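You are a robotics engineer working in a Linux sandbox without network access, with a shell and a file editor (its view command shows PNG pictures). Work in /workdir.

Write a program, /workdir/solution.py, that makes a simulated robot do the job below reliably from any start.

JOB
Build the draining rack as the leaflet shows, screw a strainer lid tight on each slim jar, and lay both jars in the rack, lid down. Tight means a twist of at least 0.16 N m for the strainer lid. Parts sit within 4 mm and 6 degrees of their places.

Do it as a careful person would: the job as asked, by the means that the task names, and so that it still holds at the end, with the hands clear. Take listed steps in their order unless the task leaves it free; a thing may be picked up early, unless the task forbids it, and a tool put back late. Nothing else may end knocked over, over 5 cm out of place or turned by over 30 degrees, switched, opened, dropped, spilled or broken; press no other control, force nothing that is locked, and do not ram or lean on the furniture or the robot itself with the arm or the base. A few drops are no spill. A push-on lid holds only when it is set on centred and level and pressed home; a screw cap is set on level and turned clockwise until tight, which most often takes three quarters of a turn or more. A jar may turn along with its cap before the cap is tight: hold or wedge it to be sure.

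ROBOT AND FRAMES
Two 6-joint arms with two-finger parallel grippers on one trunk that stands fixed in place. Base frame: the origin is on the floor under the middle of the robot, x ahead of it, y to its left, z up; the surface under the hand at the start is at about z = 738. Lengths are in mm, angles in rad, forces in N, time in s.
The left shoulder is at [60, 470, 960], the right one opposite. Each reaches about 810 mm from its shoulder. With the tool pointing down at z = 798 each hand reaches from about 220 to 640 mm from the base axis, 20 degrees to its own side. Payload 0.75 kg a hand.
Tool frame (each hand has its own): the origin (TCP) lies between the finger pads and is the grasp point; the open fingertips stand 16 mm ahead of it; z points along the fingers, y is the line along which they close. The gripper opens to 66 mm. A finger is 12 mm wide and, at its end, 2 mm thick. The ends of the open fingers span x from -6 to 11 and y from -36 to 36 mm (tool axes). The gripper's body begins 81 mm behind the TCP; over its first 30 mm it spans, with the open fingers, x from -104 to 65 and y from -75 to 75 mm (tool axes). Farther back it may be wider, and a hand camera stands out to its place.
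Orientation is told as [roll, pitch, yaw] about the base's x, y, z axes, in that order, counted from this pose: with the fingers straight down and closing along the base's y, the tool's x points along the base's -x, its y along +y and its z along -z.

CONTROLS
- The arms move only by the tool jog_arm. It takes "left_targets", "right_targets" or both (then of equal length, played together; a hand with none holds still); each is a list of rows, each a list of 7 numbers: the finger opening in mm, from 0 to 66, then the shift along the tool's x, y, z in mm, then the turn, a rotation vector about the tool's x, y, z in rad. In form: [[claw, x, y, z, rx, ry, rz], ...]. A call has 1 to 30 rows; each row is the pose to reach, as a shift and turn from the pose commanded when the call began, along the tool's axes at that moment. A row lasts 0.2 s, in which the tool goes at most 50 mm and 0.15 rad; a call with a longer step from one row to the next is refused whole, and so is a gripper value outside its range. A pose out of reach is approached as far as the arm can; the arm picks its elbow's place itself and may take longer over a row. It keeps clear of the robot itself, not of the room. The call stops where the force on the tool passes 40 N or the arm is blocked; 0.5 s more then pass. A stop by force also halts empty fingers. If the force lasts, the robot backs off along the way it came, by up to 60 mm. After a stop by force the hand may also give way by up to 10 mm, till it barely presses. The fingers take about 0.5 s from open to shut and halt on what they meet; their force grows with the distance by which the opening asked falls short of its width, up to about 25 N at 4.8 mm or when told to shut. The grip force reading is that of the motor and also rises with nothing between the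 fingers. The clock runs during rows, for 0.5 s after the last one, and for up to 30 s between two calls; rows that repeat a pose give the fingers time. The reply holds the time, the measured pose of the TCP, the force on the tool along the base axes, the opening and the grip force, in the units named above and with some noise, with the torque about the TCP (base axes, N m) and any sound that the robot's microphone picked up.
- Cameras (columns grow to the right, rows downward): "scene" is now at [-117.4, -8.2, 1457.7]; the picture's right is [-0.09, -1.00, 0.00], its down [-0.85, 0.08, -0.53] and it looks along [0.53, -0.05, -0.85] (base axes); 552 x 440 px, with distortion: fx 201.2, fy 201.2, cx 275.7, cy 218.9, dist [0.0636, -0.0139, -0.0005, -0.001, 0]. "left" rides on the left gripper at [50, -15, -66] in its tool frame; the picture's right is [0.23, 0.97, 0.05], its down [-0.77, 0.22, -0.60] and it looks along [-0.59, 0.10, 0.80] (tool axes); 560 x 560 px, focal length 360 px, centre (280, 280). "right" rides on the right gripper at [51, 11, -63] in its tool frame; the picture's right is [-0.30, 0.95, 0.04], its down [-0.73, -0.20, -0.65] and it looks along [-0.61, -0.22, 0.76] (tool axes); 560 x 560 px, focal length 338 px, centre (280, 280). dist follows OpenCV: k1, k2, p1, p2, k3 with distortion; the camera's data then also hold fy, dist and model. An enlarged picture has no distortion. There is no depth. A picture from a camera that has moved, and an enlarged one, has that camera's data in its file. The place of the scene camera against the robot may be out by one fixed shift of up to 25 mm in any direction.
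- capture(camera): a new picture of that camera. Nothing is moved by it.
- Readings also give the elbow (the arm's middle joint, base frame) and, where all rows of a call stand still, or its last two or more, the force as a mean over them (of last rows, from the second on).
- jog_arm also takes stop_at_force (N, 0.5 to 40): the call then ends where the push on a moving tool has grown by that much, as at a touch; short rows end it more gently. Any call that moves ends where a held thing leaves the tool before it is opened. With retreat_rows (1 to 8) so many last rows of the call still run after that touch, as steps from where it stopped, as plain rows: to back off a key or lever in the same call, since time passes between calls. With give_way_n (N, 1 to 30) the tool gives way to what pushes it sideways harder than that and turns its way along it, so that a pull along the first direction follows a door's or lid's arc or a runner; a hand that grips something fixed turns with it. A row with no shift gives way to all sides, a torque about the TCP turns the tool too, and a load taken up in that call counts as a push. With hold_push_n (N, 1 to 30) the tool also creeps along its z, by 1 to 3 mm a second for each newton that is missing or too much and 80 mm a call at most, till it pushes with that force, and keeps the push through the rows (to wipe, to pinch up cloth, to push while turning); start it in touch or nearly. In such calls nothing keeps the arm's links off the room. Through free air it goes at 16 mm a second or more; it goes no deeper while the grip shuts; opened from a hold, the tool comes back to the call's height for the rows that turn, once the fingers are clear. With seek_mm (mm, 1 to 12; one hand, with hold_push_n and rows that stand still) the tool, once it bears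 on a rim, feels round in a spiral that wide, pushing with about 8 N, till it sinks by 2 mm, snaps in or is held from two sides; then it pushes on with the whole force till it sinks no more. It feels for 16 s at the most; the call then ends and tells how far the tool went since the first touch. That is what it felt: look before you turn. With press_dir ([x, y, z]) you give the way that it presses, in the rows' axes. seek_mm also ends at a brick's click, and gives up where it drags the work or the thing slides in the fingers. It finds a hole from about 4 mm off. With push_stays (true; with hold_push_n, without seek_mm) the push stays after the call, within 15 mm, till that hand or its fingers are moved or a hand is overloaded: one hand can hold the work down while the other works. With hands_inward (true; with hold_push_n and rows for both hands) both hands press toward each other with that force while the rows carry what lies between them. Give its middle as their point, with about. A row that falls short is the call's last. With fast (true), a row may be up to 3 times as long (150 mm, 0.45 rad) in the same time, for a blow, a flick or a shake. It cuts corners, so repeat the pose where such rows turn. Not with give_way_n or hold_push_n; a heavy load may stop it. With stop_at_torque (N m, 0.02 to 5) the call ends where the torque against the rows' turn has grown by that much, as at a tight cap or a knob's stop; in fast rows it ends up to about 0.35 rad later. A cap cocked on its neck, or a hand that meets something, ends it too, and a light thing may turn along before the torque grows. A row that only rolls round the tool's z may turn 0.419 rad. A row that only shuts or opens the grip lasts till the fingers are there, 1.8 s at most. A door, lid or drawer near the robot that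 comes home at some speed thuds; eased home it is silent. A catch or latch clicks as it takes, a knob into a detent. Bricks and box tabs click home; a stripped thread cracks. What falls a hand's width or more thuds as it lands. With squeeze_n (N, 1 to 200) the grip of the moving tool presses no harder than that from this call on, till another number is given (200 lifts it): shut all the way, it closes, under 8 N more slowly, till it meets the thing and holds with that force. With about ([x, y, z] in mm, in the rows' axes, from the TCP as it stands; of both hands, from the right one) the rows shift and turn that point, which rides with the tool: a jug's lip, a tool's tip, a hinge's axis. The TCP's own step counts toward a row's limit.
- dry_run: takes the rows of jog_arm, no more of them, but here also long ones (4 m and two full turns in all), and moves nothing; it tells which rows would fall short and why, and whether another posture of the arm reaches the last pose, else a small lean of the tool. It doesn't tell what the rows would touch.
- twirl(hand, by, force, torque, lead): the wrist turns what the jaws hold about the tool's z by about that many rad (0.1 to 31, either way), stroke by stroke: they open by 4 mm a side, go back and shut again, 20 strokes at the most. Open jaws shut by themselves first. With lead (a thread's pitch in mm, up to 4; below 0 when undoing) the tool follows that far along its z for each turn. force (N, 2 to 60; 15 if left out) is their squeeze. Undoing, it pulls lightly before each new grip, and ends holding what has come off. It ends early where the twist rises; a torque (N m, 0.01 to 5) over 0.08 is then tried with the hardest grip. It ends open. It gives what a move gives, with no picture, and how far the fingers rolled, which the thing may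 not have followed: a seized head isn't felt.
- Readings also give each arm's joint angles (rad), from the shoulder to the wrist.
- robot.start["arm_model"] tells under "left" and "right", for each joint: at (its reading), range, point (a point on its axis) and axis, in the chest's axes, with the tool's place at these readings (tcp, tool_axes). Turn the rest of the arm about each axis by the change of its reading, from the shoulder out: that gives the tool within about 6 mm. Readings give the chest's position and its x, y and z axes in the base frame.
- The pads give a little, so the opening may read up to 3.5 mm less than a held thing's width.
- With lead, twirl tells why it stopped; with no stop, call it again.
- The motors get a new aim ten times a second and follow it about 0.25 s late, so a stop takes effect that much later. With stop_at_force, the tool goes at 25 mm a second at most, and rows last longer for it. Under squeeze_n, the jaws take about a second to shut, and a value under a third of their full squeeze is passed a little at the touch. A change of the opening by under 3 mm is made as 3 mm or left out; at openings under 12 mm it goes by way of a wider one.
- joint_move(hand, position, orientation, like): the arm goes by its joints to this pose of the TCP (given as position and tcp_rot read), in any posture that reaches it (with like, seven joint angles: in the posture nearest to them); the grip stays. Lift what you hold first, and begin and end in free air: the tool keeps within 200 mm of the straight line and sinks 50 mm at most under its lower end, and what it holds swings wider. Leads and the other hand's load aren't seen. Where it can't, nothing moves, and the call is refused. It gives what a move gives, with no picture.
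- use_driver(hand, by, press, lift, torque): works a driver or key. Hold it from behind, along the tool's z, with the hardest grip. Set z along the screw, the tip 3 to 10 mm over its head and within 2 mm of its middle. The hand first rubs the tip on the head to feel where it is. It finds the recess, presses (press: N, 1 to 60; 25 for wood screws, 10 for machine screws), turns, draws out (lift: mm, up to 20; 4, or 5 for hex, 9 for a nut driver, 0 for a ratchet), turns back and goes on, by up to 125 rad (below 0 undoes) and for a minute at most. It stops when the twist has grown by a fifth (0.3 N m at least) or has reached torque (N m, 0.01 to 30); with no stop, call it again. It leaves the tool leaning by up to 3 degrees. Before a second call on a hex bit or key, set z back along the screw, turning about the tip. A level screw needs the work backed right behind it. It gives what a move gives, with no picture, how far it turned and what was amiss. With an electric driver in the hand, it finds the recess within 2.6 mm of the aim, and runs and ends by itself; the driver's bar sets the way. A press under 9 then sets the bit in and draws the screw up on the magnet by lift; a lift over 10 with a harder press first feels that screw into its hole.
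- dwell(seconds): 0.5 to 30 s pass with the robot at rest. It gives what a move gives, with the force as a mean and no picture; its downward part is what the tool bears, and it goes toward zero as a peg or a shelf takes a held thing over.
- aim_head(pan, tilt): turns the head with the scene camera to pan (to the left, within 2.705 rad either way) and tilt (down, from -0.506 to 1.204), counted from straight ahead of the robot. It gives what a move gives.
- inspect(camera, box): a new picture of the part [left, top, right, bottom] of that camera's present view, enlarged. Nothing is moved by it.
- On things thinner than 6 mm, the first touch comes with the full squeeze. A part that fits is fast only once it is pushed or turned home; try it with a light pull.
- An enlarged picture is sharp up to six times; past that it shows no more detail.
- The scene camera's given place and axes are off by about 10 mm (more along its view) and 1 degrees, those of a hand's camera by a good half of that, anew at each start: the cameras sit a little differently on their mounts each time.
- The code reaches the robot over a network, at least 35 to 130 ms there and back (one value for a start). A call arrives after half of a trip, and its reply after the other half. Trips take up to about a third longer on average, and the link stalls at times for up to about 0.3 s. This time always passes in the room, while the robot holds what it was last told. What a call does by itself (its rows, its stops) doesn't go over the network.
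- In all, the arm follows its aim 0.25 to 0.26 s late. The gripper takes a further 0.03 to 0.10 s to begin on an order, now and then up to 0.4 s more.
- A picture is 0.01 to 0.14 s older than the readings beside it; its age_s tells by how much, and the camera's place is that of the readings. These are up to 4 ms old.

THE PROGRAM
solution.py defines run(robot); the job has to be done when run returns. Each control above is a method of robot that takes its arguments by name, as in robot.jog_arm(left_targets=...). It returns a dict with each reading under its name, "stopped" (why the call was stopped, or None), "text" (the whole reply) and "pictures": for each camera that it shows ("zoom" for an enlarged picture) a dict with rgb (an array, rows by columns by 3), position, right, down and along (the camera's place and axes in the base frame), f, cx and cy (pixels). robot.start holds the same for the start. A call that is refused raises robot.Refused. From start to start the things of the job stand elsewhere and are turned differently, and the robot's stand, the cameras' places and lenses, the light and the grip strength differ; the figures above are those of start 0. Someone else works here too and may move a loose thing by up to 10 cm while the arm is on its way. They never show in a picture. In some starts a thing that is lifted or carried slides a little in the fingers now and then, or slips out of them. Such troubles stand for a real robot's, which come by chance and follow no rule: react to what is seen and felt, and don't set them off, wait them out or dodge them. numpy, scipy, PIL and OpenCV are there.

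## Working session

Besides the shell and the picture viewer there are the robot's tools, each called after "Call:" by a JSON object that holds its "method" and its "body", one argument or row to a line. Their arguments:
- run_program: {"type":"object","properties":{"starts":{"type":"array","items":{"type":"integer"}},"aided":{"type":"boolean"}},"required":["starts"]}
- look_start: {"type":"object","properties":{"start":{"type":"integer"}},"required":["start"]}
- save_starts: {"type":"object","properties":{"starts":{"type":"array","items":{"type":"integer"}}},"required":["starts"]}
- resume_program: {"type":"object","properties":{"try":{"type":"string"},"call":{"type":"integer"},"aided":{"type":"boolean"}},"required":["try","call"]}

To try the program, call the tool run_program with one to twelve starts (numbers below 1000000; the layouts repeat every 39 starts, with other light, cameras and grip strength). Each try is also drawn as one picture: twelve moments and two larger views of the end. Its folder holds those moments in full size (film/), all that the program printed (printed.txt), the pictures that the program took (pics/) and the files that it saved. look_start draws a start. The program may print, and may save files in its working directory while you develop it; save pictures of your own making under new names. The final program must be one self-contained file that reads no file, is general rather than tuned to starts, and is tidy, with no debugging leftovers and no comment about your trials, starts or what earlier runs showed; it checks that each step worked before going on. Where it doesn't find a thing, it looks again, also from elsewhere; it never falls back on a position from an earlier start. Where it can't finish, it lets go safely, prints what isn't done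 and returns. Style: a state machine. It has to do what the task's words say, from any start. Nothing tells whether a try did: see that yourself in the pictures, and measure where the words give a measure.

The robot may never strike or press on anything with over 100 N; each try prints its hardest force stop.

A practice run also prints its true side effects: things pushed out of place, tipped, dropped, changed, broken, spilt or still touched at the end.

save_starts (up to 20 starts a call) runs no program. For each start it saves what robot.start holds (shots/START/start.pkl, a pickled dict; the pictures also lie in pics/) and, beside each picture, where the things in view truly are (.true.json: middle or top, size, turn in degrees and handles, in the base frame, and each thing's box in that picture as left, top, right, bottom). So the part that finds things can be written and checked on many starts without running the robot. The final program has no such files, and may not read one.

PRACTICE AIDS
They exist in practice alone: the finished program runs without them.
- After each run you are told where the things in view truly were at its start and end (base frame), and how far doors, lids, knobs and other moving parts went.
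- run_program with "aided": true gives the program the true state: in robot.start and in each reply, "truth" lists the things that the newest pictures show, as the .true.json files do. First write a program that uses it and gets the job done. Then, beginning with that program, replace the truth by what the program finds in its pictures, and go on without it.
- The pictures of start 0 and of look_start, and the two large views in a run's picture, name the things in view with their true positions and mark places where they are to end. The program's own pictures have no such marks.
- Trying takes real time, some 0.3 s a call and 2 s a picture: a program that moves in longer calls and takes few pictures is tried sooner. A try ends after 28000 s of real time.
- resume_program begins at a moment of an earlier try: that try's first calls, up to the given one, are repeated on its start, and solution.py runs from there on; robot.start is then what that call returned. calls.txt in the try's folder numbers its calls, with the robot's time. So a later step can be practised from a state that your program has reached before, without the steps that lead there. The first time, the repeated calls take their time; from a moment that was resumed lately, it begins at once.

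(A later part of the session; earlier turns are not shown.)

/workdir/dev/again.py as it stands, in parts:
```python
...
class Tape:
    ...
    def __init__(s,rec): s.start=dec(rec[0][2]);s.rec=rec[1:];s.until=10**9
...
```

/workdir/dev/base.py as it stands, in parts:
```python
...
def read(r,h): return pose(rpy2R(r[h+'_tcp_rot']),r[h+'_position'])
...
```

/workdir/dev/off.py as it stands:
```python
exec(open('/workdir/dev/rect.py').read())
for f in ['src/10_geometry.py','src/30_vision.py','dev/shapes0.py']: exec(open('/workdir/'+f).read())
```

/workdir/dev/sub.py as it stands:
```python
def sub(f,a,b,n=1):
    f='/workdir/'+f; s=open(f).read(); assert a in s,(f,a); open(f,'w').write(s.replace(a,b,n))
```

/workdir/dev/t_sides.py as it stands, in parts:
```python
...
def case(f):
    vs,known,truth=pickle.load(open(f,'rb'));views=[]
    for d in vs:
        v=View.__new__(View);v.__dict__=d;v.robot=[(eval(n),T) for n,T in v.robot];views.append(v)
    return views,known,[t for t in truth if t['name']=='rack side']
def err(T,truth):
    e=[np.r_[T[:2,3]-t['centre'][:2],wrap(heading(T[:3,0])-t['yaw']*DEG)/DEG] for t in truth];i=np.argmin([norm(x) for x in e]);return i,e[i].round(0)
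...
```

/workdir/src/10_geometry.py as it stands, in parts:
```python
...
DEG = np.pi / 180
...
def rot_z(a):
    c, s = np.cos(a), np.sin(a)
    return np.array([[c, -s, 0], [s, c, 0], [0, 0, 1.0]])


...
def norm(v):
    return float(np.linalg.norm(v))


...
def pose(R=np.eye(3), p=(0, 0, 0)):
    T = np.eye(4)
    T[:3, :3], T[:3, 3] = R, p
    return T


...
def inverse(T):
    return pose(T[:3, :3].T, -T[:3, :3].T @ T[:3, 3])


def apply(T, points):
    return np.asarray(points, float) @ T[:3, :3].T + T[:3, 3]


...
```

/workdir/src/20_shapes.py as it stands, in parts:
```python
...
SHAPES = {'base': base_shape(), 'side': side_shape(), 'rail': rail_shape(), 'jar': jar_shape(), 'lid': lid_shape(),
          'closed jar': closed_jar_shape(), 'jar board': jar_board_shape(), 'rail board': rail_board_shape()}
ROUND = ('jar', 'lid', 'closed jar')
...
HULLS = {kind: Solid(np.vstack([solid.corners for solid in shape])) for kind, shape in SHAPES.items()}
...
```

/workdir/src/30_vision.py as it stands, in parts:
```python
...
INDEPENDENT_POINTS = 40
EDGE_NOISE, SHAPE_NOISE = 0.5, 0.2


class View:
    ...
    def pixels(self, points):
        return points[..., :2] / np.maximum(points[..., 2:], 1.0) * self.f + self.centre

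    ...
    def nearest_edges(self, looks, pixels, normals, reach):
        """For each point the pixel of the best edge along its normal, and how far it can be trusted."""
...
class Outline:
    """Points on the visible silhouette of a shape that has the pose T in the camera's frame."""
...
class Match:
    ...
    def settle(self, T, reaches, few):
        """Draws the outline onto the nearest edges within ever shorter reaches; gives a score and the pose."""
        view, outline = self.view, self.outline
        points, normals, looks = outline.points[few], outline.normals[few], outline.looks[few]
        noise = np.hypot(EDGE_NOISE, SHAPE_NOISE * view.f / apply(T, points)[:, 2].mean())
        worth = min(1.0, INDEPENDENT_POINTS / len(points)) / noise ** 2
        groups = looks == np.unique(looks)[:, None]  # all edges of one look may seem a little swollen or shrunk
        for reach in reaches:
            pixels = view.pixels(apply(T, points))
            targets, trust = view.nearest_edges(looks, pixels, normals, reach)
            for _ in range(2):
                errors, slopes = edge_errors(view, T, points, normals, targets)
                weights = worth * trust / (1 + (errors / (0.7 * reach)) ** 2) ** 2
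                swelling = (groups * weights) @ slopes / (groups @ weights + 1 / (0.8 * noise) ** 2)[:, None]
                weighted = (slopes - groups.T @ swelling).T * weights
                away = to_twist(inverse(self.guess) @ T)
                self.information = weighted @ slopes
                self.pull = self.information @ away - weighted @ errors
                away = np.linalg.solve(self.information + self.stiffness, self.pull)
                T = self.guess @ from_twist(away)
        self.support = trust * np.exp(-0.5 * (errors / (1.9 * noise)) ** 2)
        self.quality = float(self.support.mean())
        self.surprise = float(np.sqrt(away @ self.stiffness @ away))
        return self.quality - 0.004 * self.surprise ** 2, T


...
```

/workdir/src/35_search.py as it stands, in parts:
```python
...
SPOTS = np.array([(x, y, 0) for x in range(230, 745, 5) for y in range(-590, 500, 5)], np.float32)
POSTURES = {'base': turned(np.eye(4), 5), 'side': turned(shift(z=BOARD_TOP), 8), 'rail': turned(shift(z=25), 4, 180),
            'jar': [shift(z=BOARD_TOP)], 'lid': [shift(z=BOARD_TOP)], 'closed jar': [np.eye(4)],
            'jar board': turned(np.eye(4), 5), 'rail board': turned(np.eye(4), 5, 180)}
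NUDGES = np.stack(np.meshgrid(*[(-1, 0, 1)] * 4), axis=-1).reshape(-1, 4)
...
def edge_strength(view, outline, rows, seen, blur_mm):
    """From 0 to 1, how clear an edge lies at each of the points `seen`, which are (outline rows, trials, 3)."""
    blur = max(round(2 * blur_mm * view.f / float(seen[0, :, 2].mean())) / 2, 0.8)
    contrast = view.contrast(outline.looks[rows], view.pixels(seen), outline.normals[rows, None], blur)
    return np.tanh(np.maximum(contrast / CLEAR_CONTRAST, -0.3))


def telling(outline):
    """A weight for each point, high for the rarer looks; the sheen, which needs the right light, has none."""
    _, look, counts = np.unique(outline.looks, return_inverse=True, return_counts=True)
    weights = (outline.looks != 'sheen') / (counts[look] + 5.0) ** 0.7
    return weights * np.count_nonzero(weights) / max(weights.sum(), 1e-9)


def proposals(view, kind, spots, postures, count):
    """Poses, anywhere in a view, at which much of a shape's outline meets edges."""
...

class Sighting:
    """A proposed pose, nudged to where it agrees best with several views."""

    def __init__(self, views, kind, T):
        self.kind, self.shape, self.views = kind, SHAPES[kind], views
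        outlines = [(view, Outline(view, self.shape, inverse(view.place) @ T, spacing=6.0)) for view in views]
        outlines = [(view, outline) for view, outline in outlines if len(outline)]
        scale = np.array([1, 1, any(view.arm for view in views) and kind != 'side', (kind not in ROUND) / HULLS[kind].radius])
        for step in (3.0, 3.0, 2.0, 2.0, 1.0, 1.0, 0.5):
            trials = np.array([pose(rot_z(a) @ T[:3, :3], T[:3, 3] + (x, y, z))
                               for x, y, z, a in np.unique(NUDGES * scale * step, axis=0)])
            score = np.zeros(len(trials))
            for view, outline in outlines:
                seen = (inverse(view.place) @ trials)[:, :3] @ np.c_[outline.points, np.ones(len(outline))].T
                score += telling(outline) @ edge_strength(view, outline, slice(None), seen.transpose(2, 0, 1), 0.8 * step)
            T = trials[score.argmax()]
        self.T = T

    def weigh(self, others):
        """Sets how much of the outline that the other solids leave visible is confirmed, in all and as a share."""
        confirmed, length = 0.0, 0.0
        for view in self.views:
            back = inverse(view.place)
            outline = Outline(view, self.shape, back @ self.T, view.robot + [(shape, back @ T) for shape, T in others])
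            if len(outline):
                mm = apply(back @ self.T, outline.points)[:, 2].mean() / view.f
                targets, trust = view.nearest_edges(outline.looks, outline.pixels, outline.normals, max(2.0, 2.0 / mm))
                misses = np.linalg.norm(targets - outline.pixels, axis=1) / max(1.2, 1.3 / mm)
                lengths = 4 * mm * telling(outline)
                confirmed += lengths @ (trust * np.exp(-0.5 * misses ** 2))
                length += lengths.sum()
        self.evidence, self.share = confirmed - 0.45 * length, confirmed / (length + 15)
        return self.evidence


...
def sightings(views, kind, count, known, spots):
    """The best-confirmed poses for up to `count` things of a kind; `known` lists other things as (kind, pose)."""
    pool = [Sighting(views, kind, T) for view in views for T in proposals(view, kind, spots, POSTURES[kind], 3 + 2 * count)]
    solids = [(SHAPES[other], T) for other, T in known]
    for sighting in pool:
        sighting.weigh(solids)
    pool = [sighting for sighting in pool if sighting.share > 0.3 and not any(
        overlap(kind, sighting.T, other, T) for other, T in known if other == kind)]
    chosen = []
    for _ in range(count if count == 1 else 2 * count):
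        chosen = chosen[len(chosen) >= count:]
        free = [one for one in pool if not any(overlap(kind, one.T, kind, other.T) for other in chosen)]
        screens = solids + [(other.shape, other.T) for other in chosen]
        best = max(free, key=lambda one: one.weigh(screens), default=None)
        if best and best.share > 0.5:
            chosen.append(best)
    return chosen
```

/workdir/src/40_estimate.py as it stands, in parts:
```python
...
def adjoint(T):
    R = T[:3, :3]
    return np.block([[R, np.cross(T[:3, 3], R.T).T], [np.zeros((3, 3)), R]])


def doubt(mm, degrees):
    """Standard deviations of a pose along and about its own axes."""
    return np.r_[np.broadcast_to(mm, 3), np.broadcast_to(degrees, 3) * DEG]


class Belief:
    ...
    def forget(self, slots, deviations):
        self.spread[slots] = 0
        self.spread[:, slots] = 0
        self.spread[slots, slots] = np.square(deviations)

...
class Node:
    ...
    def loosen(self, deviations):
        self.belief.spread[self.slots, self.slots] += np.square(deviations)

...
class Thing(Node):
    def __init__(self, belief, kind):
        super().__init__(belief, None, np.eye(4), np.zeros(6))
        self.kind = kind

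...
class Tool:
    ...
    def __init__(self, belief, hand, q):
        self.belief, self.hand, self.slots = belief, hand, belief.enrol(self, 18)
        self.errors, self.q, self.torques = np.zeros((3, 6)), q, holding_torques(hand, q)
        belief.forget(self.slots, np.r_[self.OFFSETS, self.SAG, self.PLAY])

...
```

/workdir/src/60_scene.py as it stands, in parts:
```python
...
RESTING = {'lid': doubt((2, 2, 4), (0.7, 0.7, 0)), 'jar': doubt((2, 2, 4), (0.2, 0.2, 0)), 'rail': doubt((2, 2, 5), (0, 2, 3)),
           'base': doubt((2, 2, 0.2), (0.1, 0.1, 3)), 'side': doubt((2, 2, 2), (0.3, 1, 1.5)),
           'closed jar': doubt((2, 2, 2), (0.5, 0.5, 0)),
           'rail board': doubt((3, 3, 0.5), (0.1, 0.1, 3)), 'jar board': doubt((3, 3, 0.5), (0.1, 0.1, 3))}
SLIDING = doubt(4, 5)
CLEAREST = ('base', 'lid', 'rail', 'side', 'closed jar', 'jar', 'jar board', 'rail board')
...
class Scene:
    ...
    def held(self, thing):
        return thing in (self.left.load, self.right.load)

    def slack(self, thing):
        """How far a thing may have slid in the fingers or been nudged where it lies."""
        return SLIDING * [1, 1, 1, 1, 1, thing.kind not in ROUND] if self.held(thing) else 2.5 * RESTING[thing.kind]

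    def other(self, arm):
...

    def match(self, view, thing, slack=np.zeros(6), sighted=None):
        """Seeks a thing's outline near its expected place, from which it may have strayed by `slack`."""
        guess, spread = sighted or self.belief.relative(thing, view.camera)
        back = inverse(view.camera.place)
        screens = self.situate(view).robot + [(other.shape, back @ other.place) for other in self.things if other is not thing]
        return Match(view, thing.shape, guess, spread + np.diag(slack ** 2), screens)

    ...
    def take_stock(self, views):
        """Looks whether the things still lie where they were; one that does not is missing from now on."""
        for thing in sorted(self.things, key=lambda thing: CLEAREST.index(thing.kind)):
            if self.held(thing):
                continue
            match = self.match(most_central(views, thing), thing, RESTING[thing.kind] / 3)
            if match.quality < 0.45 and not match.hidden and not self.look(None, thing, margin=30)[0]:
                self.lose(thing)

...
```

```bash
cd /workdir && cat dev/sub.py res.sh lg.sh build.sh; cat dev/t_sides.py dev/grab_sides.py; ls data | head -50; for s in 0 1 2 3 4 5 6 7; do echo == $s; ./lg.sh 019_start$s 0 9999 'PRINT|MOVED|SLID|LOST|Error|STOPPED' | cut -c1-150 | head -12; done
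```

```text
def sub(f,a,b,n=1):
    f='/workdir/'+f; s=open(f).read(); assert a in s,(f,a); open(f,'w').write(s.replace(a,b,n))
#!/bin/bash
# res.sh run call [extra files]
echo "RESUME=('$1',$2)" > /tmp/res.py; shift; shift; /workdir/build.sh dev/harness.py /tmp/res.py "$@"
#!/bin/bash
# lg.sh run from to [pattern]
awk -v a=$2 -v b=$3 '{n=substr($1,2)+0; if($1!~/^\[/ || (n>=a && n<=b)) print}' runs/$1/log.txt | grep -E "${4:-.}" | sed -E 's/ [0-9]+s\/[0-9]+\]/]/; s/  +/ /g; s/\.0([],])/\1/g' | cut -c1-150
#!/bin/bash
cd /workdir; cat src/*.py "$@" > solution.py; python3 -m py_compile solution.py
from again import *
import again as A
Dev.offline=1
def case(f):
    vs,known,truth=pickle.load(open(f,'rb'));views=[]
    for d in vs:
        v=View.__new__(View);v.__dict__=d;v.robot=[(eval(n),T) for n,T in v.robot];views.append(v)
    return views,known,[t for t in truth if t['name']=='rack side']
def err(T,truth):
    e=[np.r_[T[:2,3]-t['centre'][:2],wrap(heading(T[:3,0])-t['yaw']*DEG)/DEG] for t in truth];i=np.argmin([norm(x) for x in e]);return i,e[i].round(0)
if __name__=='__main__':
  for f in sorted(glob.glob('/workdir/data/sides_*%s.pkl'%(sys.argv[1:] or [''])[0])):
    views,known,truth=case(f);t0=time.time()
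    r=sightings(views,'side',2,known,SPOTS)
    print(f[-14:],'%.0fs'%(time.time()-t0),*['| %d %s e%.0f s%.2f'%(*err(s.T,truth),s.evidence,s.share) for s in r])
    if sys.argv[1:]:
        for v in views:
            print('view')
            for T in proposals(v,'side',SPOTS,POSTURES['side'],7):
                s=Sighting(views,'side',T);s.weigh([(SHAPES[o],T) for o,T in known]);print('  ',*err(T,truth),*err(s.T,truth),'e%.0f s%.2f'%(s.evidence,s.share))
"""saves the inputs of sightings('side') of a run's survey"""
import sys
RUN=sys.argv[1]
src=open('/workdir/dev/again.py').read().replace("sorted(glob.glob('/workdir/src/*.py'))+['/workdir/dev/harness.py']",repr([f'/workdir/runs/{RUN}/solution.py'])).replace("__name__=='__main__'","0")
exec(src)
Dev.quiet=True
_s=sightings
def sightings(views,kind,count,known,spots):
    if kind=='side':
        names={id(PLATFORM):'PLATFORM',id(HAND):'HAND',id(FOREARM):'FOREARM',id(FINGERS[1]):'FINGERS[1]',id(FINGERS[-1]):'FINGERS[-1]'}
        if 'UPPER_ARM' in globals(): names[id(UPPER_ARM)]='UPPER_ARM'
        pickle.dump(([dict(rgb=v.rgb,f=v.f,centre=v.centre,size=v.size,maps={},arm=bool(v.arm),place=v.place,robot=[(names[id(s)],T) for s,T in v.robot]) for v in views],known,Dev.truth),open(f'/workdir/data/sides_{RUN}.pkl','wb'))
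        raise End('ok')
    return _s(views,kind,count,known,spots)
again(RUN)
019_start0.pkl
019_start1.pkl
019_start2.pkl
019_start3.pkl
019_start4.pkl
019_start5.pkl
019_start6.pkl
019_start7.pkl
sides_013_start8.pkl
sides_019_start0.pkl
sides_019_start1.pkl
sides_019_start2.pkl
sides_019_start3.pkl
sides_019_start4.pkl
sides_019_start5.pkl
sides_019_start6.pkl
sides_019_start7.pkl
== 0
[81] MOVED base [382, -16, 748] -> [449, -75, 748] 177.0 0
[83] PRINT draw_base: the base is not where it was
[89] LOST base [381.91 -22.83 736.32]
[146] SLID [ 2. 3. 37.] side [560, -434, 797] -> [560, -435, 832] 92.0 0
[149] SLID [-258. 310. 11.] side [560, -435, 832] -> [299, -128, 841] 89.0 7
[150] SLID [ 1. 1. -8.] side [299, -128, 841] -> [299, -127, 832] 89.0 7
[155] SLID [ 2. -2. -14.] side [299, -127, 832] -> [300, -129, 817] 89.0 8
[159] SLID [ 0. -2. -10.] side [300, -129, 817] -> [299, -130, 806] 89.0 7
[167] SLID [ 5. -1. -7.] side [294, -130, 803] -> [298, -131, 795] 89.0 1
[194] SLID [ 2. 2. 37.] side [546, -400, 797] -> [545, -402, 831] 93.0 0
[197] SLID [-239. 455. 91.] side [545, -402, 831] -> [303, 50, 920] 89.0 1
[198] SLID [ 1. 1. -105.] side [303, 50, 920] -> [304, 50, 823] 89.0 1
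== 1
[125] SLID [10. 1. 34.] side [489, -477, 800] -> [489, -478, 835] 86.0 0
[128] SLID [-172. 339. 2.] side [489, -478, 835] -> [308, -142, 839] 90.0 7
[129] SLID [ 6. 1. -2.] side [308, -142, 839] -> [308, -142, 836] 90.0 7
[134] SLID [ 6. -0. -12.] side [308, -142, 836] -> [307, -142, 824] 90.0 7
[138] SLID [ 7. -1. -13.] side [307, -142, 824] -> [307, -143, 810] 90.0 7
[146] SLID [10. 0. -6.] side [301, -143, 806] -> [305, -143, 799] 90.0 1
[160] PRINT take_side: the hand does not get at a side
[167] PRINT take_side: the hand does not get at a side
[172] PRINT take_side: the hand does not get at a side
[177] PRINT take_side: the hand does not get at a side
[182] PRINT take_side: the hand does not get at a side
== 2
[100] SLID [ 7. 6. 39.] side [526, -356, 792] -> [526, -356, 827] 95.0 0
[103] SLID [-205. 236. -0.] side [526, -356, 827] -> [313, -125, 824] 89.0 4
[109] SLID [ 7. -0. -9.] side [313, -125, 824] -> [313, -127, 814] 89.0 6
[113] SLID [ 6. 2. -11.] side [313, -127, 814] -> [312, -128, 801] 89.0 6
[121] SLID [ 9. 2. -8.] side [307, -127, 801] -> [310, -128, 790] 89.0 1
[146] SLID [ 8. 6. 38.] side [523, -402, 792] -> [524, -402, 828] -86.0 0
[149] SLID [-145. 407. 112.] side [524, -402, 828] -> [372, -1, 938] 67.0 2
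[150] SLID [ -52. 52. -124.] side [372, -1, 938] -> [315, 48, 819] 89.0 1
[155] SLID [ 5. 6. -3.] side [315, 48, 819] -> [315, 51, 817] 89.0 6
[159] SLID [ 4. 1. -15.] side [315, 51, 817] -> [314, 50, 801] 89.0 6
[167] SLID [ 9. 3. -6.] side [309, 50, 798] -> [313, 51, 790] 89.0 1
[196] SLID [ 2. 4. 32.] rail [453, 250, 760] -> [452, 250, 791] -2.0 90
== 3
[113] LOST side [ 505.73 -443.02 748.18]
[114] LOST jar board [ 494.85 -342.74 742.18]
[130] SLID [ 3. 2. 37.] side [525, -392, 801] -> [526, -391, 837] 99.0 0
[133] SLID [-220. 251. -3.] side [526, -391, 837] -> [304, -141, 834] 92.0 7
[139] SLID [ 5. 1. -11.] side [304, -141, 834] -> [306, -141, 823] 92.0 7
[143] SLID [ 2. 1. -14.] side [306, -141, 823] -> [305, -141, 809] 91.0 7
[151] SLID [ 8. 1. -8.] side [300, -141, 807] -> [305, -140, 799] 91.0 1
[176] SLID [ 2. 3. 37.] side [507, -441, 801] -> [507, -440, 837] 94.0 0
[179] SLID [-203. 479. 115.] side [507, -440, 837] -> [302, 38, 950] 92.0 8
[180] SLID [ 3. 0. -119.] side [302, 38, 950] -> [302, 37, 833] 92.0 8
[185] SLID [ 6. 2. -11.] side [302, 37, 833] -> [303, 39, 824] 91.0 7
[189] SLID [ 2. -1. -16.] side [303, 39, 824] -> [301, 38, 809] 91.0 7
== 4
[131] SLID [-5. -5. 38.] side [503, -384, 809] -> [504, -383, 847] 83.0 0
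[134] SLID [-219. 237. -1.] side [504, -383, 847] -> [289, -141, 846] 92.0 7
[140] SLID [ 1. -5. -16.] side [289, -141, 846] -> [291, -141, 832] 92.0 7
[144] SLID [ -1. -5. -16.] side [291, -141, 832] -> [291, -141, 818] 92.0 7
[148] SLID [-8. -6. -5.] side [291, -141, 818] -> [284, -142, 814] 92.0 6
[152] SLID [ 4. -4. -9.] side [284, -142, 814] -> [290, -141, 807] 92.0 1
[177] SLID [-3. -4. 33.] side [485, -400, 809] -> [485, -399, 844] 83.0 0
[180] SLID [-204. 430. 74.] side [485, -399, 844] -> [283, 37, 920] 92.0 7
[181] SLID [ -1. -4. -74.] side [283, 37, 920] -> [282, 38, 846] 92.0 7
[186] SLID [ -0. -5. -34.] side [282, 38, 846] -> [281, 37, 814] 93.0 7
[190] SLID [ 6. -9. -6.] side [281, 37, 814] -> [283, 36, 816] 93.0 6
[194] SLID [-6. -4. -3.] side [283, 36, 816] -> [277, 37, 815] 92.0 6
== 5
[164] SLID [-1. 2. 38.] side [569, -415, 801] -> [569, -414, 838] 103.0 0
[167] SLID [-279. 281. 8.] side [569, -414, 838] -> [292, -134, 845] 92.0 7
[168] SLID [-1. 1. -9.] side [292, -134, 845] -> [292, -134, 835] 92.0 7
[173] SLID [ -2. -4. -12.] side [292, -134, 835] -> [292, -137, 823] 91.0 7
[177] SLID [ -4. 0. -13.] side [292, -137, 823] -> [290, -136, 810] 92.0 7
[185] SLID [ 2. -0. -8.] side [286, -136, 807] -> [290, -136, 799] 92.0 2
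[211] SLID [-2. 1. 39.] side [565, -386, 801] -> [565, -386, 838] 108.0 0
[214] SLID [-281. 431. 95.] side [565, -386, 838] -> [286, 43, 931] 92.0 7
[215] SLID [ -3. 1. -93.] side [286, 43, 931] -> [285, 44, 836] 92.0 7
[220] SLID [ -1. -1. -10.] side [285, 44, 836] -> [286, 43, 824] 92.0 7
[224] SLID [ -3. 0. -11.] side [286, 43, 824] -> [285, 43, 811] 92.0 7
[228] SLID [-6. -0. -2.] side [285, 43, 811] -> [281, 42, 808] 92.0 6
== 6
[105] SLID [ 2. 1. 36.] side [606, -365, 801] -> [607, -365, 838] 111.0 0
[108] SLID [-303. 221. 1.] side [607, -365, 838] -> [303, -145, 840] 90.0 10
[109] SLID [ 1. 1. -16.] side [303, -145, 840] -> [303, -144, 830] 90.0 10
[118] SLID [ 3. 2. -13.] side [304, -144, 825] -> [306, -143, 812] 90.0 7
[122] SLID [-7. -0. -6.] side [306, -143, 812] -> [298, -144, 806] 89.0 6
[126] SLID [ 5. 1. -7.] side [298, -144, 806] -> [302, -144, 799] 90.0 1
[151] SLID [ 2. 1. 36.] side [586, -342, 801] -> [587, -343, 837] 101.0 0
[154] SLID [-280. 379. 49.] side [587, -343, 837] -> [306, 35, 887] 90.0 7
[155] SLID [ 0. 2. -48.] side [306, 35, 887] -> [305, 35, 837] 90.0 7
[160] SLID [ 1. 0. -14.] side [305, 35, 837] -> [305, 34, 823] 89.0 7
[164] SLID [ 1. 2. -12.] side [305, 34, 823] -> [305, 34, 810] 90.0 7
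[168] SLID [-5. 1. -3.] side [305, 34, 810] -> [299, 34, 806] 90.0 6
== 7
[101] SLID [-4. -4. 34.] side [551, -434, 794] -> [552, -435, 828] 90.0 0
[104] SLID [-248. 297. 10.] side [552, -435, 828] -> [309, -135, 839] 92.0 7
[105] SLID [ -4. -2. -10.] side [309, -135, 839] -> [309, -136, 829] 92.0 7
[110] SLID [ -2. -1. -11.] side [309, -136, 829] -> [309, -136, 817] 92.0 8
[114] SLID [ -3. -2. -15.] side [309, -136, 817] -> [309, -137, 802] 92.0 7
[118] SLID [-9. -1. -1.] side [309, -137, 802] -> [304, -137, 800] 92.0 7
[122] SLID [-0. -1. -8.] side [304, -137, 800] -> [307, -137, 792] 92.0 1
[147] SLID [-5. -3. 36.] side [551, -389, 794] -> [551, -390, 829] 90.0 0
[150] SLID [-254. 425. 70.] side [551, -390, 829] -> [301, 38, 899] 92.0 6
[151] SLID [ -2. 1. -70.] side [301, 38, 899] -> [302, 41, 828] 92.0 7
[156] SLID [ 1. -2. -12.] side [302, 41, 828] -> [304, 41, 815] 92.0 7
[160] SLID [ -3. -1. -11.] side [304, 41, 815] -> [303, 41, 803] 92.0 7
```

```bash
cd /workdir && git status >/dev/null 2>&1 || echo nogit; cp -r src /tmp/src_019; cat > /tmp/e.py <<'EOF'
from sub import sub
# A
sub('src/30_vision.py',"EDGE_NOISE, SHAPE_NOISE = 0.5, 0.2\n","EDGE_NOISE, SHAPE_NOISE = 0.5, 0.2\nRELIANCE = {'steel': 0.25, 'sheen': 0.4, 'core': 0.4}  # these outlines are faint before some backgrounds\n")
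sub('src/30_vision.py',"self.quality = float(self.support.mean())","self.quality = float(np.average(self.support, weights=[RELIANCE.get(look, 1.0) for look in looks]))")
# B: doubts are matrices
sub('src/40_estimate.py','''    """Standard deviations of a pose along and about its own axes."""
    return np.r_[np.broadcast_to(mm, 3), np.broadcast_to(degrees, 3) * DEG]''','''    """Standard deviations of a pose along and about its own axes, as the root of a covariance."""
    return np.diag(np.r_[np.broadcast_to(mm, 3), np.broadcast_to(degrees, 3) * DEG])''')
sub('src/40_estimate.py',"self.spread[slots, slots] = np.square(deviations)","self.spread[np.ix_(slots, slots)] = deviations @ deviations.T")
sub('src/40_estimate.py',"self.belief.spread[self.slots, self.slots] += np.square(deviations)","self.belief.spread[np.ix_(self.slots, self.slots)] += deviations @ deviations.T")
sub('src/40_estimate.py',"super().__init__(belief, None, np.eye(4), np.zeros(6))","super().__init__(belief, None, np.eye(4), doubt(0, 0))")
sub('src/40_estimate.py',"belief.forget(self.slots, np.r_[self.OFFSETS, self.SAG, self.PLAY])","belief.forget(self.slots, np.diag(np.r_[self.OFFSETS, self.SAG, self.PLAY]))")
sub('src/60_scene.py',"SLIDING = doubt(4, 5)","SLIDING = doubt((7, 1.5, 7), (2, 8, 2))")
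sub('src/60_scene.py',"""        return SLIDING * [1, 1, 1, 1, 1, thing.kind not in ROUND] if self.held(thing) else 2.5 * RESTING[thing.kind]
""","""        if self.held(thing):
            return np.sign(RESTING[thing.kind]) @ adjoint(inverse(thing.T)) @ SLIDING
        return 2.5 * RESTING[thing.kind]
""")
sub('src/60_scene.py',"slack=np.zeros(6), sighted","slack=doubt(0, 0), sighted")
sub('src/60_scene.py',"spread + np.diag(slack ** 2)","spread + slack @ slack.T")
EOF
./py /tmp/e.py; cat dev/again.py; ./py dev/t_sides.py 019 2>&1 | grep -v "^ \|^view" | head -20
```

```text
nogit
"""offline replay of a recorded run: again(run[,from_call]) ; output in /tmp/w"""
import glob,pickle,sys,os
for f in sorted(glob.glob('/workdir/src/*.py'))+['/workdir/dev/harness.py']: exec(compile(open(f).read(),f,'exec'))
class End(BaseException): pass
def records(run):
    out=[]
    with open(f'/workdir/runs/{run}/rec.pkl','rb') as f:
        while True:
            try: out.append(pickle.load(f))
            except EOFError: return out
def dec(r): return dict(r,pictures={k:dict(p,rgb=cv2.imdecode(p['rgb'],1)) for k,p in r['pictures'].items()}) if r.get('pictures') else r
class Tape:
    class Refused(Exception): pass
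    def __init__(s,rec): s.start=dec(rec[0][2]);s.rec=rec[1:];s.until=10**9
    def __getattr__(s,name):
        def g(**kw):
            if not s.rec or s.rec[0][0]!=name or Dev.n>=s.until or kw.get('camera')!=s.rec[0][1].get('camera'): raise End(f'{Dev.n} {name}')
            r=s.rec.pop(0)[2]
            if isinstance(r,str): raise s.Refused(r)
            return dec(r)
        return g
def load(run,n=0,until=10**9):
    Dev.offline=1;os.makedirs('/tmp/w/ov',exist_ok=True);os.chdir('/tmp/w');open('log.txt','w')
    t=Tape(records(run));t.until=until;first=min(int(f.split('job')[-1][:-4]) for f in glob.glob(f'/workdir/runs/{run}/job*.pkl'))
    robot=Spy(t);k=n-first
    while k:
        r=t.rec.pop(0);k-=not isinstance(r[2],str)
        if isinstance(r[2],dict) and r[2].get('truth') and r[1].get('camera')=='scene': Dev.truth=r[2]['truth']
    u=_U(open(f'/workdir/runs/{run}/job{n}.pkl','rb'));u.robot=robot;Dev.n=n
    Dev.job,state=u.load();return Dev.job,state
def again(run,n=0,until=10**9):
    job,state=load(run,n,until);Dev.job=job
    try: job.run(state)
    except End as e: print('tape ends',e)
    return job
if __name__=='__main__': again(sys.argv[1],*map(int,sys.argv[2:]))
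```

```bash
cd /workdir && rm data/sides_013_start8.pkl; OMP_NUM_THREADS=2 ./py dev/t_sides.py 2>&1 | tail -12;  ./py dev/t_sides.py start1 | head -40
```

```text
019_start0.pkl 4s | 0 [-2. -4. -0.] e387 s0.76 | 1 [-2. -4.  0.] e276 s0.79
019_start1.pkl 4s | 1 [-10.  -4.   0.] e153 s0.60
019_start2.pkl 4s | 1 [-8. -6. -0.] e617 s0.85 | 0 [-8. -6. -0.] e457 s0.82
019_start3.pkl 4s | 0 [-1. -0.  1.] e465 s0.79 | 1 [-2. -1.  1.] e428 s0.77
019_start4.pkl 4s | 1 [4. 6. 1.] e291 s0.70 | 0 [5. 5. 0.] e246 s0.74
019_start5.pkl 4s | 1 [ 0. -1. -1.] e278 s0.79 | 0 [ 1. -3.  1.] e187 s0.65
019_start6.pkl 4s | 1 [-2. -2. -0.] e321 s0.76 | 0 [ 0. -4.  2.] e78 s0.54
019_start7.pkl 4s | 1 [4. 3. 0.] e277 s0.78 | 0 [5. 0. 1.] e68 s0.51
019_start1.pkl 4s | 1 [-10.  -4.   0.] e153 s0.60
view
   1 [-9. -3.  3.] 1 [-10.  -4.   0.] e153 s0.60
   0 [-7. -8.  3.] 0 [-9. -6.  2.] e-94 s0.38
   1 [-14.  17.  27.] 1 [-12.  20.  24.] e-282 s0.22
   1 [-14. -13.  11.] 1 [-10.  -2.   2.] e51 s0.49
   0 [-42.  -8. -37.] 0 [-46. -10. -42.] e-364 s0.12
   0 [-32.  -3.   3.] 0 [-31.  -6.  -1.] e-365 s0.18
   1 [-14. -13. -13.] 1 [-10.  -7.  -4.] e-100 s0.34
view
   0 [-12.  -8.   3.] 0 [-10.  -8.   4.] e-169 s0.34
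   0 [-12.  12.  19.] 0 [-8.  6. 13.] e-232 s0.28
   0 [ -77.   -8. -117.] 1 [ -78.   27. -121.] e-531 s0.07
   0 [-7.  2.  3.] 0 [-8. -6.  1.] e-90 s0.38
   0 [ -62.   22. -117.] 0 [ -56.   14. -126.] e-539 s0.07
   0 [ -72.    2. -117.] 0 [ -62.    2. -122.] e-560 s0.06
   0 [ -57.   37. -117.] 0 [ -52.   32. -115.] e-592 s0.06
view
   1 [ -4. -18.   3.] 1 [-10.  -6.   3.] e7 s0.45
   1 [ 26. -18.   3.] 1 [ 29. -14.   1.] e-448 s0.07
   1 [-14. -13.   3.] 1 [-10.  -4.   0.] e153 s0.60
   1 [-44. -18.  -5.] 1 [-34.  -8. -10.] e-327 s0.18
   0 [-87.  17. 155.] 0 [-92.  19. 153.] e-440 s0.12
   1 [  6. -23.   3.] 1 [  9. -21.  -1.] e-379 s0.17
   1 [-34. -13.   3.] 1 [-32.  -4.  -2.] e-278 s0.21
view
   1 [-9. -3.  3.] 1 [-10.  -4.   0.] e153 s0.60
   0 [-22. 202.   3.] 0 [-20. 202.   1.] e-29 s0.35
   1 [-24. -38. -37.] 1 [-23. -40. -35.] e-431 s0.24
   1 [ 1. -8.  3.] 1 [-10.  -4.   0.] e153 s0.60
   0 [-2. -8.  3.] 0 [-10.  -8.   4.] e-169 s0.34
   1 [ 1. 12. 27.] 1 [ 2. 14. 30.] e-369 s0.17
   1 [-9. 17. 27.] 1 [-12.  20.  23.] e-281 s0.22
```

```bash
cd /workdir && cat > /tmp/e.py <<'EOF'
from sub import sub
s=open('/workdir/src/35_search.py').read()
a=s.index('class Sighting:');b=s.index('    def weigh(')
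s=s[:a]+'''class Sighting:
    """A proposed pose, nudged to where it agrees best with several views, and then a little for each of them."""

    def __init__(self, views, kind, T):
        self.kind, self.shape = kind, SHAPES[kind]
        outlines = [(view, Outline(view, self.shape, inverse(view.place) @ T, spacing=6.0)) for view in views]
        outlines = [(view, outline) for view, outline in outlines if len(outline)]
        ways = np.array([1, 1, any(view.arm for view in views) and kind != 'side', (kind not in ROUND) / HULLS[kind].radius])
        self.T = self.nudged(T, outlines, ways, (3, 3, 2, 2, 1, 1, 0.5))
        self.seen = [(view, self.nudged(self.T, [(view, outline)], [1, 1, 1, ways[3] / 2], (2, 1, 1, 0.5)))
                     for view, outline in outlines]

    @staticmethod
    def nudged(T, outlines, ways, steps):
        for step in steps:
            trials = np.array([pose(rot_z(a) @ T[:3, :3], T[:3, 3] + (x, y, z))
                               for x, y, z, a in np.unique(NUDGES * ways * step, axis=0)])
            score = np.zeros(len(trials))
            for view, outline in outlines:
                seen = (inverse(view.place) @ trials)[:, :3] @ np.c_[outline.points, np.ones(len(outline))].T
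                score += telling(outline) @ edge_strength(view, outline, slice(None), seen.transpose(2, 0, 1), 0.8 * step)
            T = trials[score.argmax()]
        return T

'''+s[b:]
s=s.replace("""        for view in self.views:
            back = inverse(view.place)
            outline = Outline(view, self.shape, back @ self.T, view.robot + [(shape, back @ T) for shape, T in others])
            if len(outline):
                mm = apply(back @ self.T, outline.points)""","""        for view, place in self.seen:
            back = inverse(view.place)
            outline = Outline(view, self.shape, back @ place, view.robot + [(shape, back @ T) for shape, T in others])
            if len(outline):
                mm = apply(back @ place, outline.points)""")
open('/workdir/src/35_search.py','w').write(s)
EOF
./py /tmp/e.py;  ./py dev/t_sides.py 2>&1 | tail -12;  ./py dev/t_sides.py start1 | head -40
```

```text
019_start0.pkl 4s | 1 [-2. -4.  0.] e305 s0.81 | 0 [-2. -2. -0.] e335 s0.74
019_start1.pkl 4s | 1 [-10.  -4.   0.] e281 s0.77
019_start2.pkl 5s | 1 [-8. -6. -0.] e623 s0.84 | 0 [-8. -6. -0.] e422 s0.80
019_start3.pkl 5s | 1 [-1. -1.  1.] e503 s0.82 | 0 [-1. -0.  1.] e381 s0.80
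019_start4.pkl 5s | 1 [4. 6. 1.] e379 s0.79 | 0 [5. 5. 0.] e188 s0.68
019_start5.pkl 5s | 1 [ 0. -1. -1.] e321 s0.83 | 0 [ 0. -3.  1.] e164 s0.66
019_start6.pkl 5s | 1 [-1. -2.  0.] e266 s0.70 | 0 [ 0. -4.  2.] e100 s0.55
019_start7.pkl 5s | 1 [5. 2. 0.] e291 s0.79 | 0 [5. 0. 1.] e139 s0.59
019_start1.pkl 5s | 1 [-10.  -4.   0.] e281 s0.77
view
   1 [-9. -3.  3.] 1 [-10.  -4.   0.] e279 s0.76
   0 [-7. -8.  3.] 0 [-9. -6.  2.] e-50 s0.40
   1 [-14.  17.  27.] 1 [-12.  20.  24.] e-167 s0.29
   1 [-14. -13.  11.] 1 [-10.  -2.   2.] e261 s0.74
   0 [-42.  -8. -37.] 0 [-46. -10. -42.] e-273 s0.17
   0 [-32.  -3.   3.] 0 [-31.  -6.  -1.] e-306 s0.22
   1 [-14. -13. -13.] 1 [-10.  -7.  -4.] e29 s0.47
view
   0 [-12.  -8.   3.] 0 [-10.  -8.   4.] e-54 s0.41
   0 [-12.  12.  19.] 0 [-8.  6. 13.] e-143 s0.32
   0 [ -77.   -8. -117.] 1 [ -78.   27. -121.] e-506 s0.08
   0 [-7.  2.  3.] 0 [-8. -6.  1.] e2 s0.45
   0 [ -62.   22. -117.] 0 [ -56.   14. -126.] e-534 s0.08
   0 [ -72.    2. -117.] 0 [ -62.    2. -122.] e-537 s0.07
   0 [ -57.   37. -117.] 0 [ -52.   32. -115.] e-590 s0.07
view
   1 [ -4. -18.   3.] 1 [-10.  -6.   3.] e238 s0.71
   1 [ 26. -18.   3.] 1 [ 29. -14.   1.] e-347 s0.14
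   1 [-14. -13.   3.] 1 [-10.  -4.   0.] e263 s0.74
   1 [-44. -18.  -5.] 1 [-34.  -8. -10.] e-287 s0.19
   0 [-87.  17. 155.] 0 [-92.  19. 153.] e-432 s0.12
   1 [  6. -23.   3.] 1 [  9. -21.  -1.] e-234 s0.24
   1 [-34. -13.   3.] 1 [-32.  -4.  -2.] e-288 s0.19
view
   1 [-9. -3.  3.] 1 [-10.  -4.   0.] e279 s0.76
   0 [-22. 202.   3.] 0 [-20. 202.   1.] e-28 s0.36
   1 [-24. -38. -37.] 1 [-23. -40. -35.] e-652 s0.19
   1 [ 1. -8.  3.] 1 [-10.  -4.   0.] e281 s0.77
   0 [-2. -8.  3.] 0 [-10.  -8.   4.] e-129 s0.36
   1 [ 1. 12. 27.] 1 [ 2. 14. 30.] e-270 s0.21
   1 [-9. 17. 27.] 1 [-12.  20.  23.] e-167 s0.30
```

```bash
cd /workdir && cat > dev/t_sidepic.py <<'EOF'
from t_sides import *
ims=[]
for r in sys.argv[1:]:
    views,known,truth=case(f'/workdir/data/sides_{r}.pkl')
    pool=[Sighting(views,'side',T) for v in views for T in proposals(v,'side',SPOTS,POSTURES['side'],7)]
    solids=[(SHAPES[o],T) for o,T in known]
    best=[max([s for s in pool if err(s.T,truth)[0]==i and norm(err(s.T,truth)[1])<25],key=lambda s:s.weigh(solids)) for i in (0,1)]
    row=[]
    for v in views:
        im=np.ascontiguousarray((255*(v.rgb[:,:,::-1]/255)**0.8).astype(np.uint8));back=inverse(v.place)
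        for s,o in (best,best[::-1]):
            T=dict((id(a),b) for a,b in s.seen).get(id(v))
            if T is None: continue
            ol=Outline(v,s.shape,back@T,v.robot+[(sh,back@P) for sh,P in solids+[(o.shape,o.T)]])
            if not len(ol): continue
            t,tr=v.nearest_edges(ol.looks,ol.pixels,ol.normals,3);w=tr*np.exp(-.5*(np.linalg.norm(t-ol.pixels,axis=1)/2)**2)
            for u,ww in zip(ol.pixels,w): cv2.circle(im,tuple(int(round(x*16)) for x in u),12,(0,255,255) if ww>.4 else (255,0,0),-1,cv2.LINE_AA,4)
        c=v.pixels(apply(back,best[0].T[:3,3]+[0,0,40])).astype(int);h=150 if v.arm else 90
        im=cv2.copyMakeBorder(im,h,h,h,h,cv2.BORDER_CONSTANT)[c[1]:c[1]+2*h,c[0]:c[0]+2*h];im=cv2.resize(im,(400,400))
        row.append(im[::-1,::-1] if v.arm else im)
    ims.append(np.hstack(row))
cv2.imwrite('/tmp/m.png',np.vstack(ims))
EOF
./py dev/t_sidepic.py 019_start1 019_start6 019_start7
```

```text
(no output)
```

View /tmp/m.png

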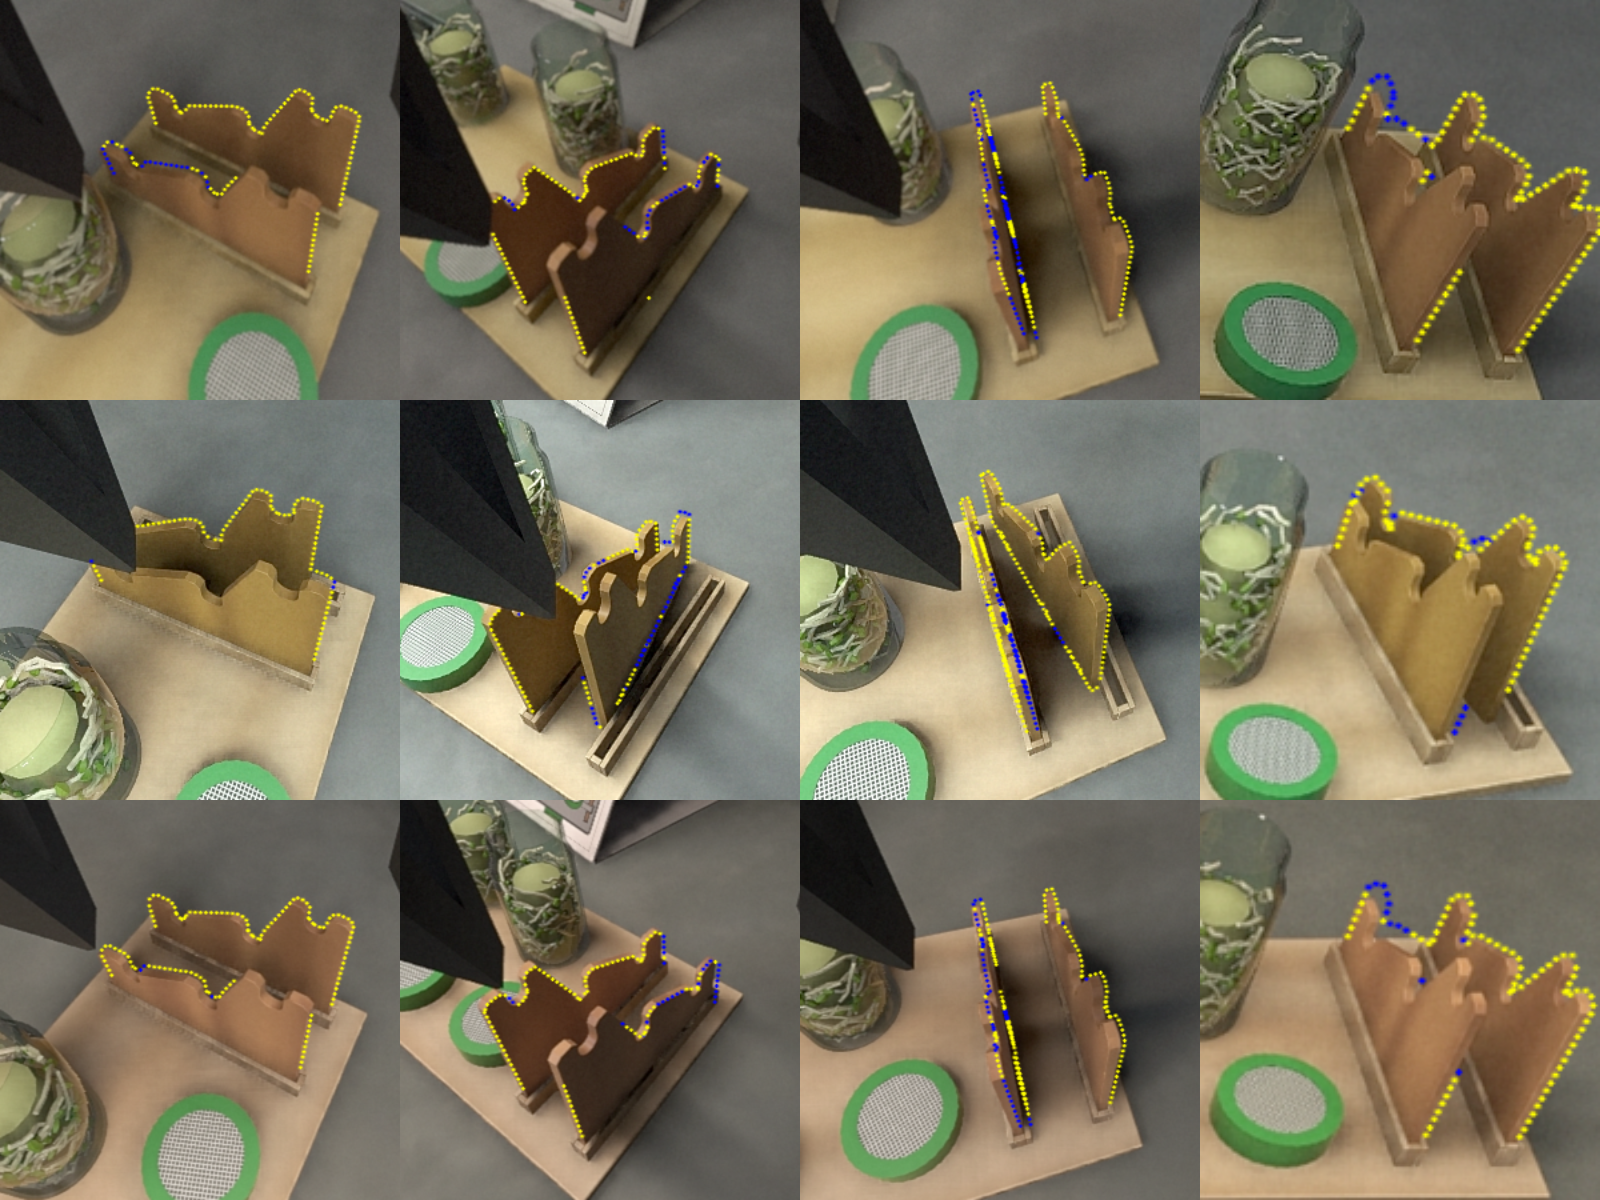

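```bash
cd /workdir && cat > /tmp/e.py <<'EOF'
from sub import sub
f='src/35_search.py'
sub(f,"""    def __init__(self, views, kind, T):
        self.kind, self.shape = kind, SHAPES[kind]
        outlines = [(view, Outline(view, self.shape, inverse(view.place) @ T, spacing=6.0)) for view in views]
""","""    def __init__(self, views, kind, T, others):
        self.kind, self.shape = kind, SHAPES[kind]
        outlines = [(view, self.outline(view, T, others)) for view in views]
""")
sub(f,"""    @staticmethod
    def nudged""","""    def outline(self, view, T, others):
        back = inverse(view.place)
        return Outline(view, self.shape, back @ T, view.robot + [(shape, back @ place) for shape, place in others])

    @staticmethod
    def nudged""")
sub(f,"""        for view, place in self.seen:
            back = inverse(view.place)
            outline = Outline(view, self.shape, back @ place, view.robot + [(shape, back @ T) for shape, T in others])
            if len(outline):
                mm = apply(back @ place, outline.points)""","""        for view, T in self.seen:
            outline = self.outline(view, T, others)
            if len(outline):
                mm = apply(inverse(view.place) @ T, outline.points)""")
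sub(f,"""    pool = [Sighting(views, kind, T) for view in views for T in proposals(view, kind, spots, POSTURES[kind], 3 + 2 * count)]
    solids = [(SHAPES[other], T) for other, T in known]
""","""    solids = [(SHAPES[other], T) for other, T in known]
    pool = [Sighting(views, kind, T, solids) for view in views
            for T in proposals(view, kind, spots, POSTURES[kind], 3 + 2 * count)]
""")
sub('dev/t_sides.py',"Sighting(views,'side',T)","Sighting(views,'side',T,[(SHAPES[o],T) for o,T in known])")
sub('dev/t_sidepic.py',"Sighting(views,'side',T)","Sighting(views,'side',T,[(SHAPES[o],T) for o,T in known])")
EOF
./py /tmp/e.py;  ./py dev/t_sides.py 2>&1 | tail -12;  ./py dev/t_sides.py start1 | head -40; ./py dev/t_sidepic.py 019_start1 019_start6 019_start7
```

```text
019_start0.pkl 4s | 0 [-2. -2. -0.] e387 s0.77 | 1 [-2. -4.  0.] e315 s0.82
019_start1.pkl 4s | 1 [-10.  -4.   1.] e331 s0.81 | 0 [-8. -2.  0.] e120 s0.58
019_start2.pkl 4s | 1 [-8. -6. -0.] e632 s0.87 | 0 [-8. -6. -0.] e447 s0.82
019_start3.pkl 4s | 1 [-2. -1.  1.] e432 s0.81 | 0 [-1. -0.  1.] e364 s0.79
019_start4.pkl 4s | 1 [4. 4. 0.] e381 s0.78 | 0 [ 6.  6. -1.] e190 s0.68
019_start5.pkl 4s | 1 [ 0. -1. -1.] e347 s0.88 | 0 [ 1. -3.  1.] e179 s0.68
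019_start6.pkl 4s | 1 [-2. -2.  0.] e291 s0.73 | 0 [ 0. -4.  2.] e151 s0.61
019_start7.pkl 4s | 1 [6. 2. 1.] e297 s0.79 | 0 [5. 3. 0.] e145 s0.59
019_start1.pkl 4s | 1 [-10.  -4.   1.] e331 s0.81 | 0 [-8. -2.  0.] e120 s0.58
view
   1 [-9. -3.  3.] 1 [-10.  -4.   1.] e322 s0.78
   0 [-7. -8.  3.] 0 [-8. -6.  4.] e-34 s0.42
   1 [-14.  17.  27.] 1 [-12.  20.  24.] e-162 s0.30
   1 [-14. -13.  11.] 1 [-10.  -4.   2.] e293 s0.78
   0 [-42.  -8. -37.] 0 [-46. -10. -42.] e-261 s0.18
   0 [-32.  -3.   3.] 0 [-31.  -3.   4.] e-236 s0.27
   1 [-14. -13. -13.] 1 [-11.  -5.  -4.] e59 s0.50
view
   0 [-12.  -8.   3.] 0 [-9. -6.  2.] e-12 s0.44
   0 [-12.  12.  19.] 0 [-8.  4. 11.] e-156 s0.33
   0 [ -77.   -8. -117.] 0 [ -70.    0. -118.] e-445 s0.09
   0 [-7.  2.  3.] 0 [-8. -2.  0.] e93 s0.54
   0 [ -62.   22. -117.] 0 [ -58.   22. -119.] e-434 s0.11
   0 [ -72.    2. -117.] 0 [ -65.    6. -116.] e-529 s0.09
   0 [ -57.   37. -117.] 0 [ -54.   24. -124.] e-432 s0.10
view
   1 [ -4. -18.   3.] 1 [-10.  -6.   4.] e166 s0.61
   1 [ 26. -18.   3.] 1 [ 14. -22.  -0.] e-271 s0.21
   1 [-14. -13.   3.] 1 [-10.  -4.   0.] e295 s0.78
   1 [-44. -18.  -5.] 1 [-40. -16.  -0.] e-336 s0.18
   0 [-87.  17. 155.] 0 [-92.  20. 152.] e-437 s0.14
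   1 [  6. -23.   3.] 1 [  8. -20.  -0.] e-265 s0.21
   1 [-34. -13.   3.] 1 [-32.  -4.  -2.] e-216 s0.25
view
   1 [-9. -3.  3.] 1 [-10.  -4.   1.] e322 s0.78
   0 [-22. 202.   3.] 0 [-21. 202.   1.] e-27 s0.36
   1 [-24. -38. -37.] 1 [-23. -40. -35.] e-613 s0.20
   1 [ 1. -8.  3.] 1 [-10.  -4.   0.] e291 s0.77
   0 [-2. -8.  3.] 0 [-9. -6.  3.] e-37 s0.42
   1 [ 1. 12. 27.] 1 [-0. 14. 28.] e-261 s0.21
   1 [-9. 17. 27.] 1 [-12.  20.  24.] e-227 s0.27
```

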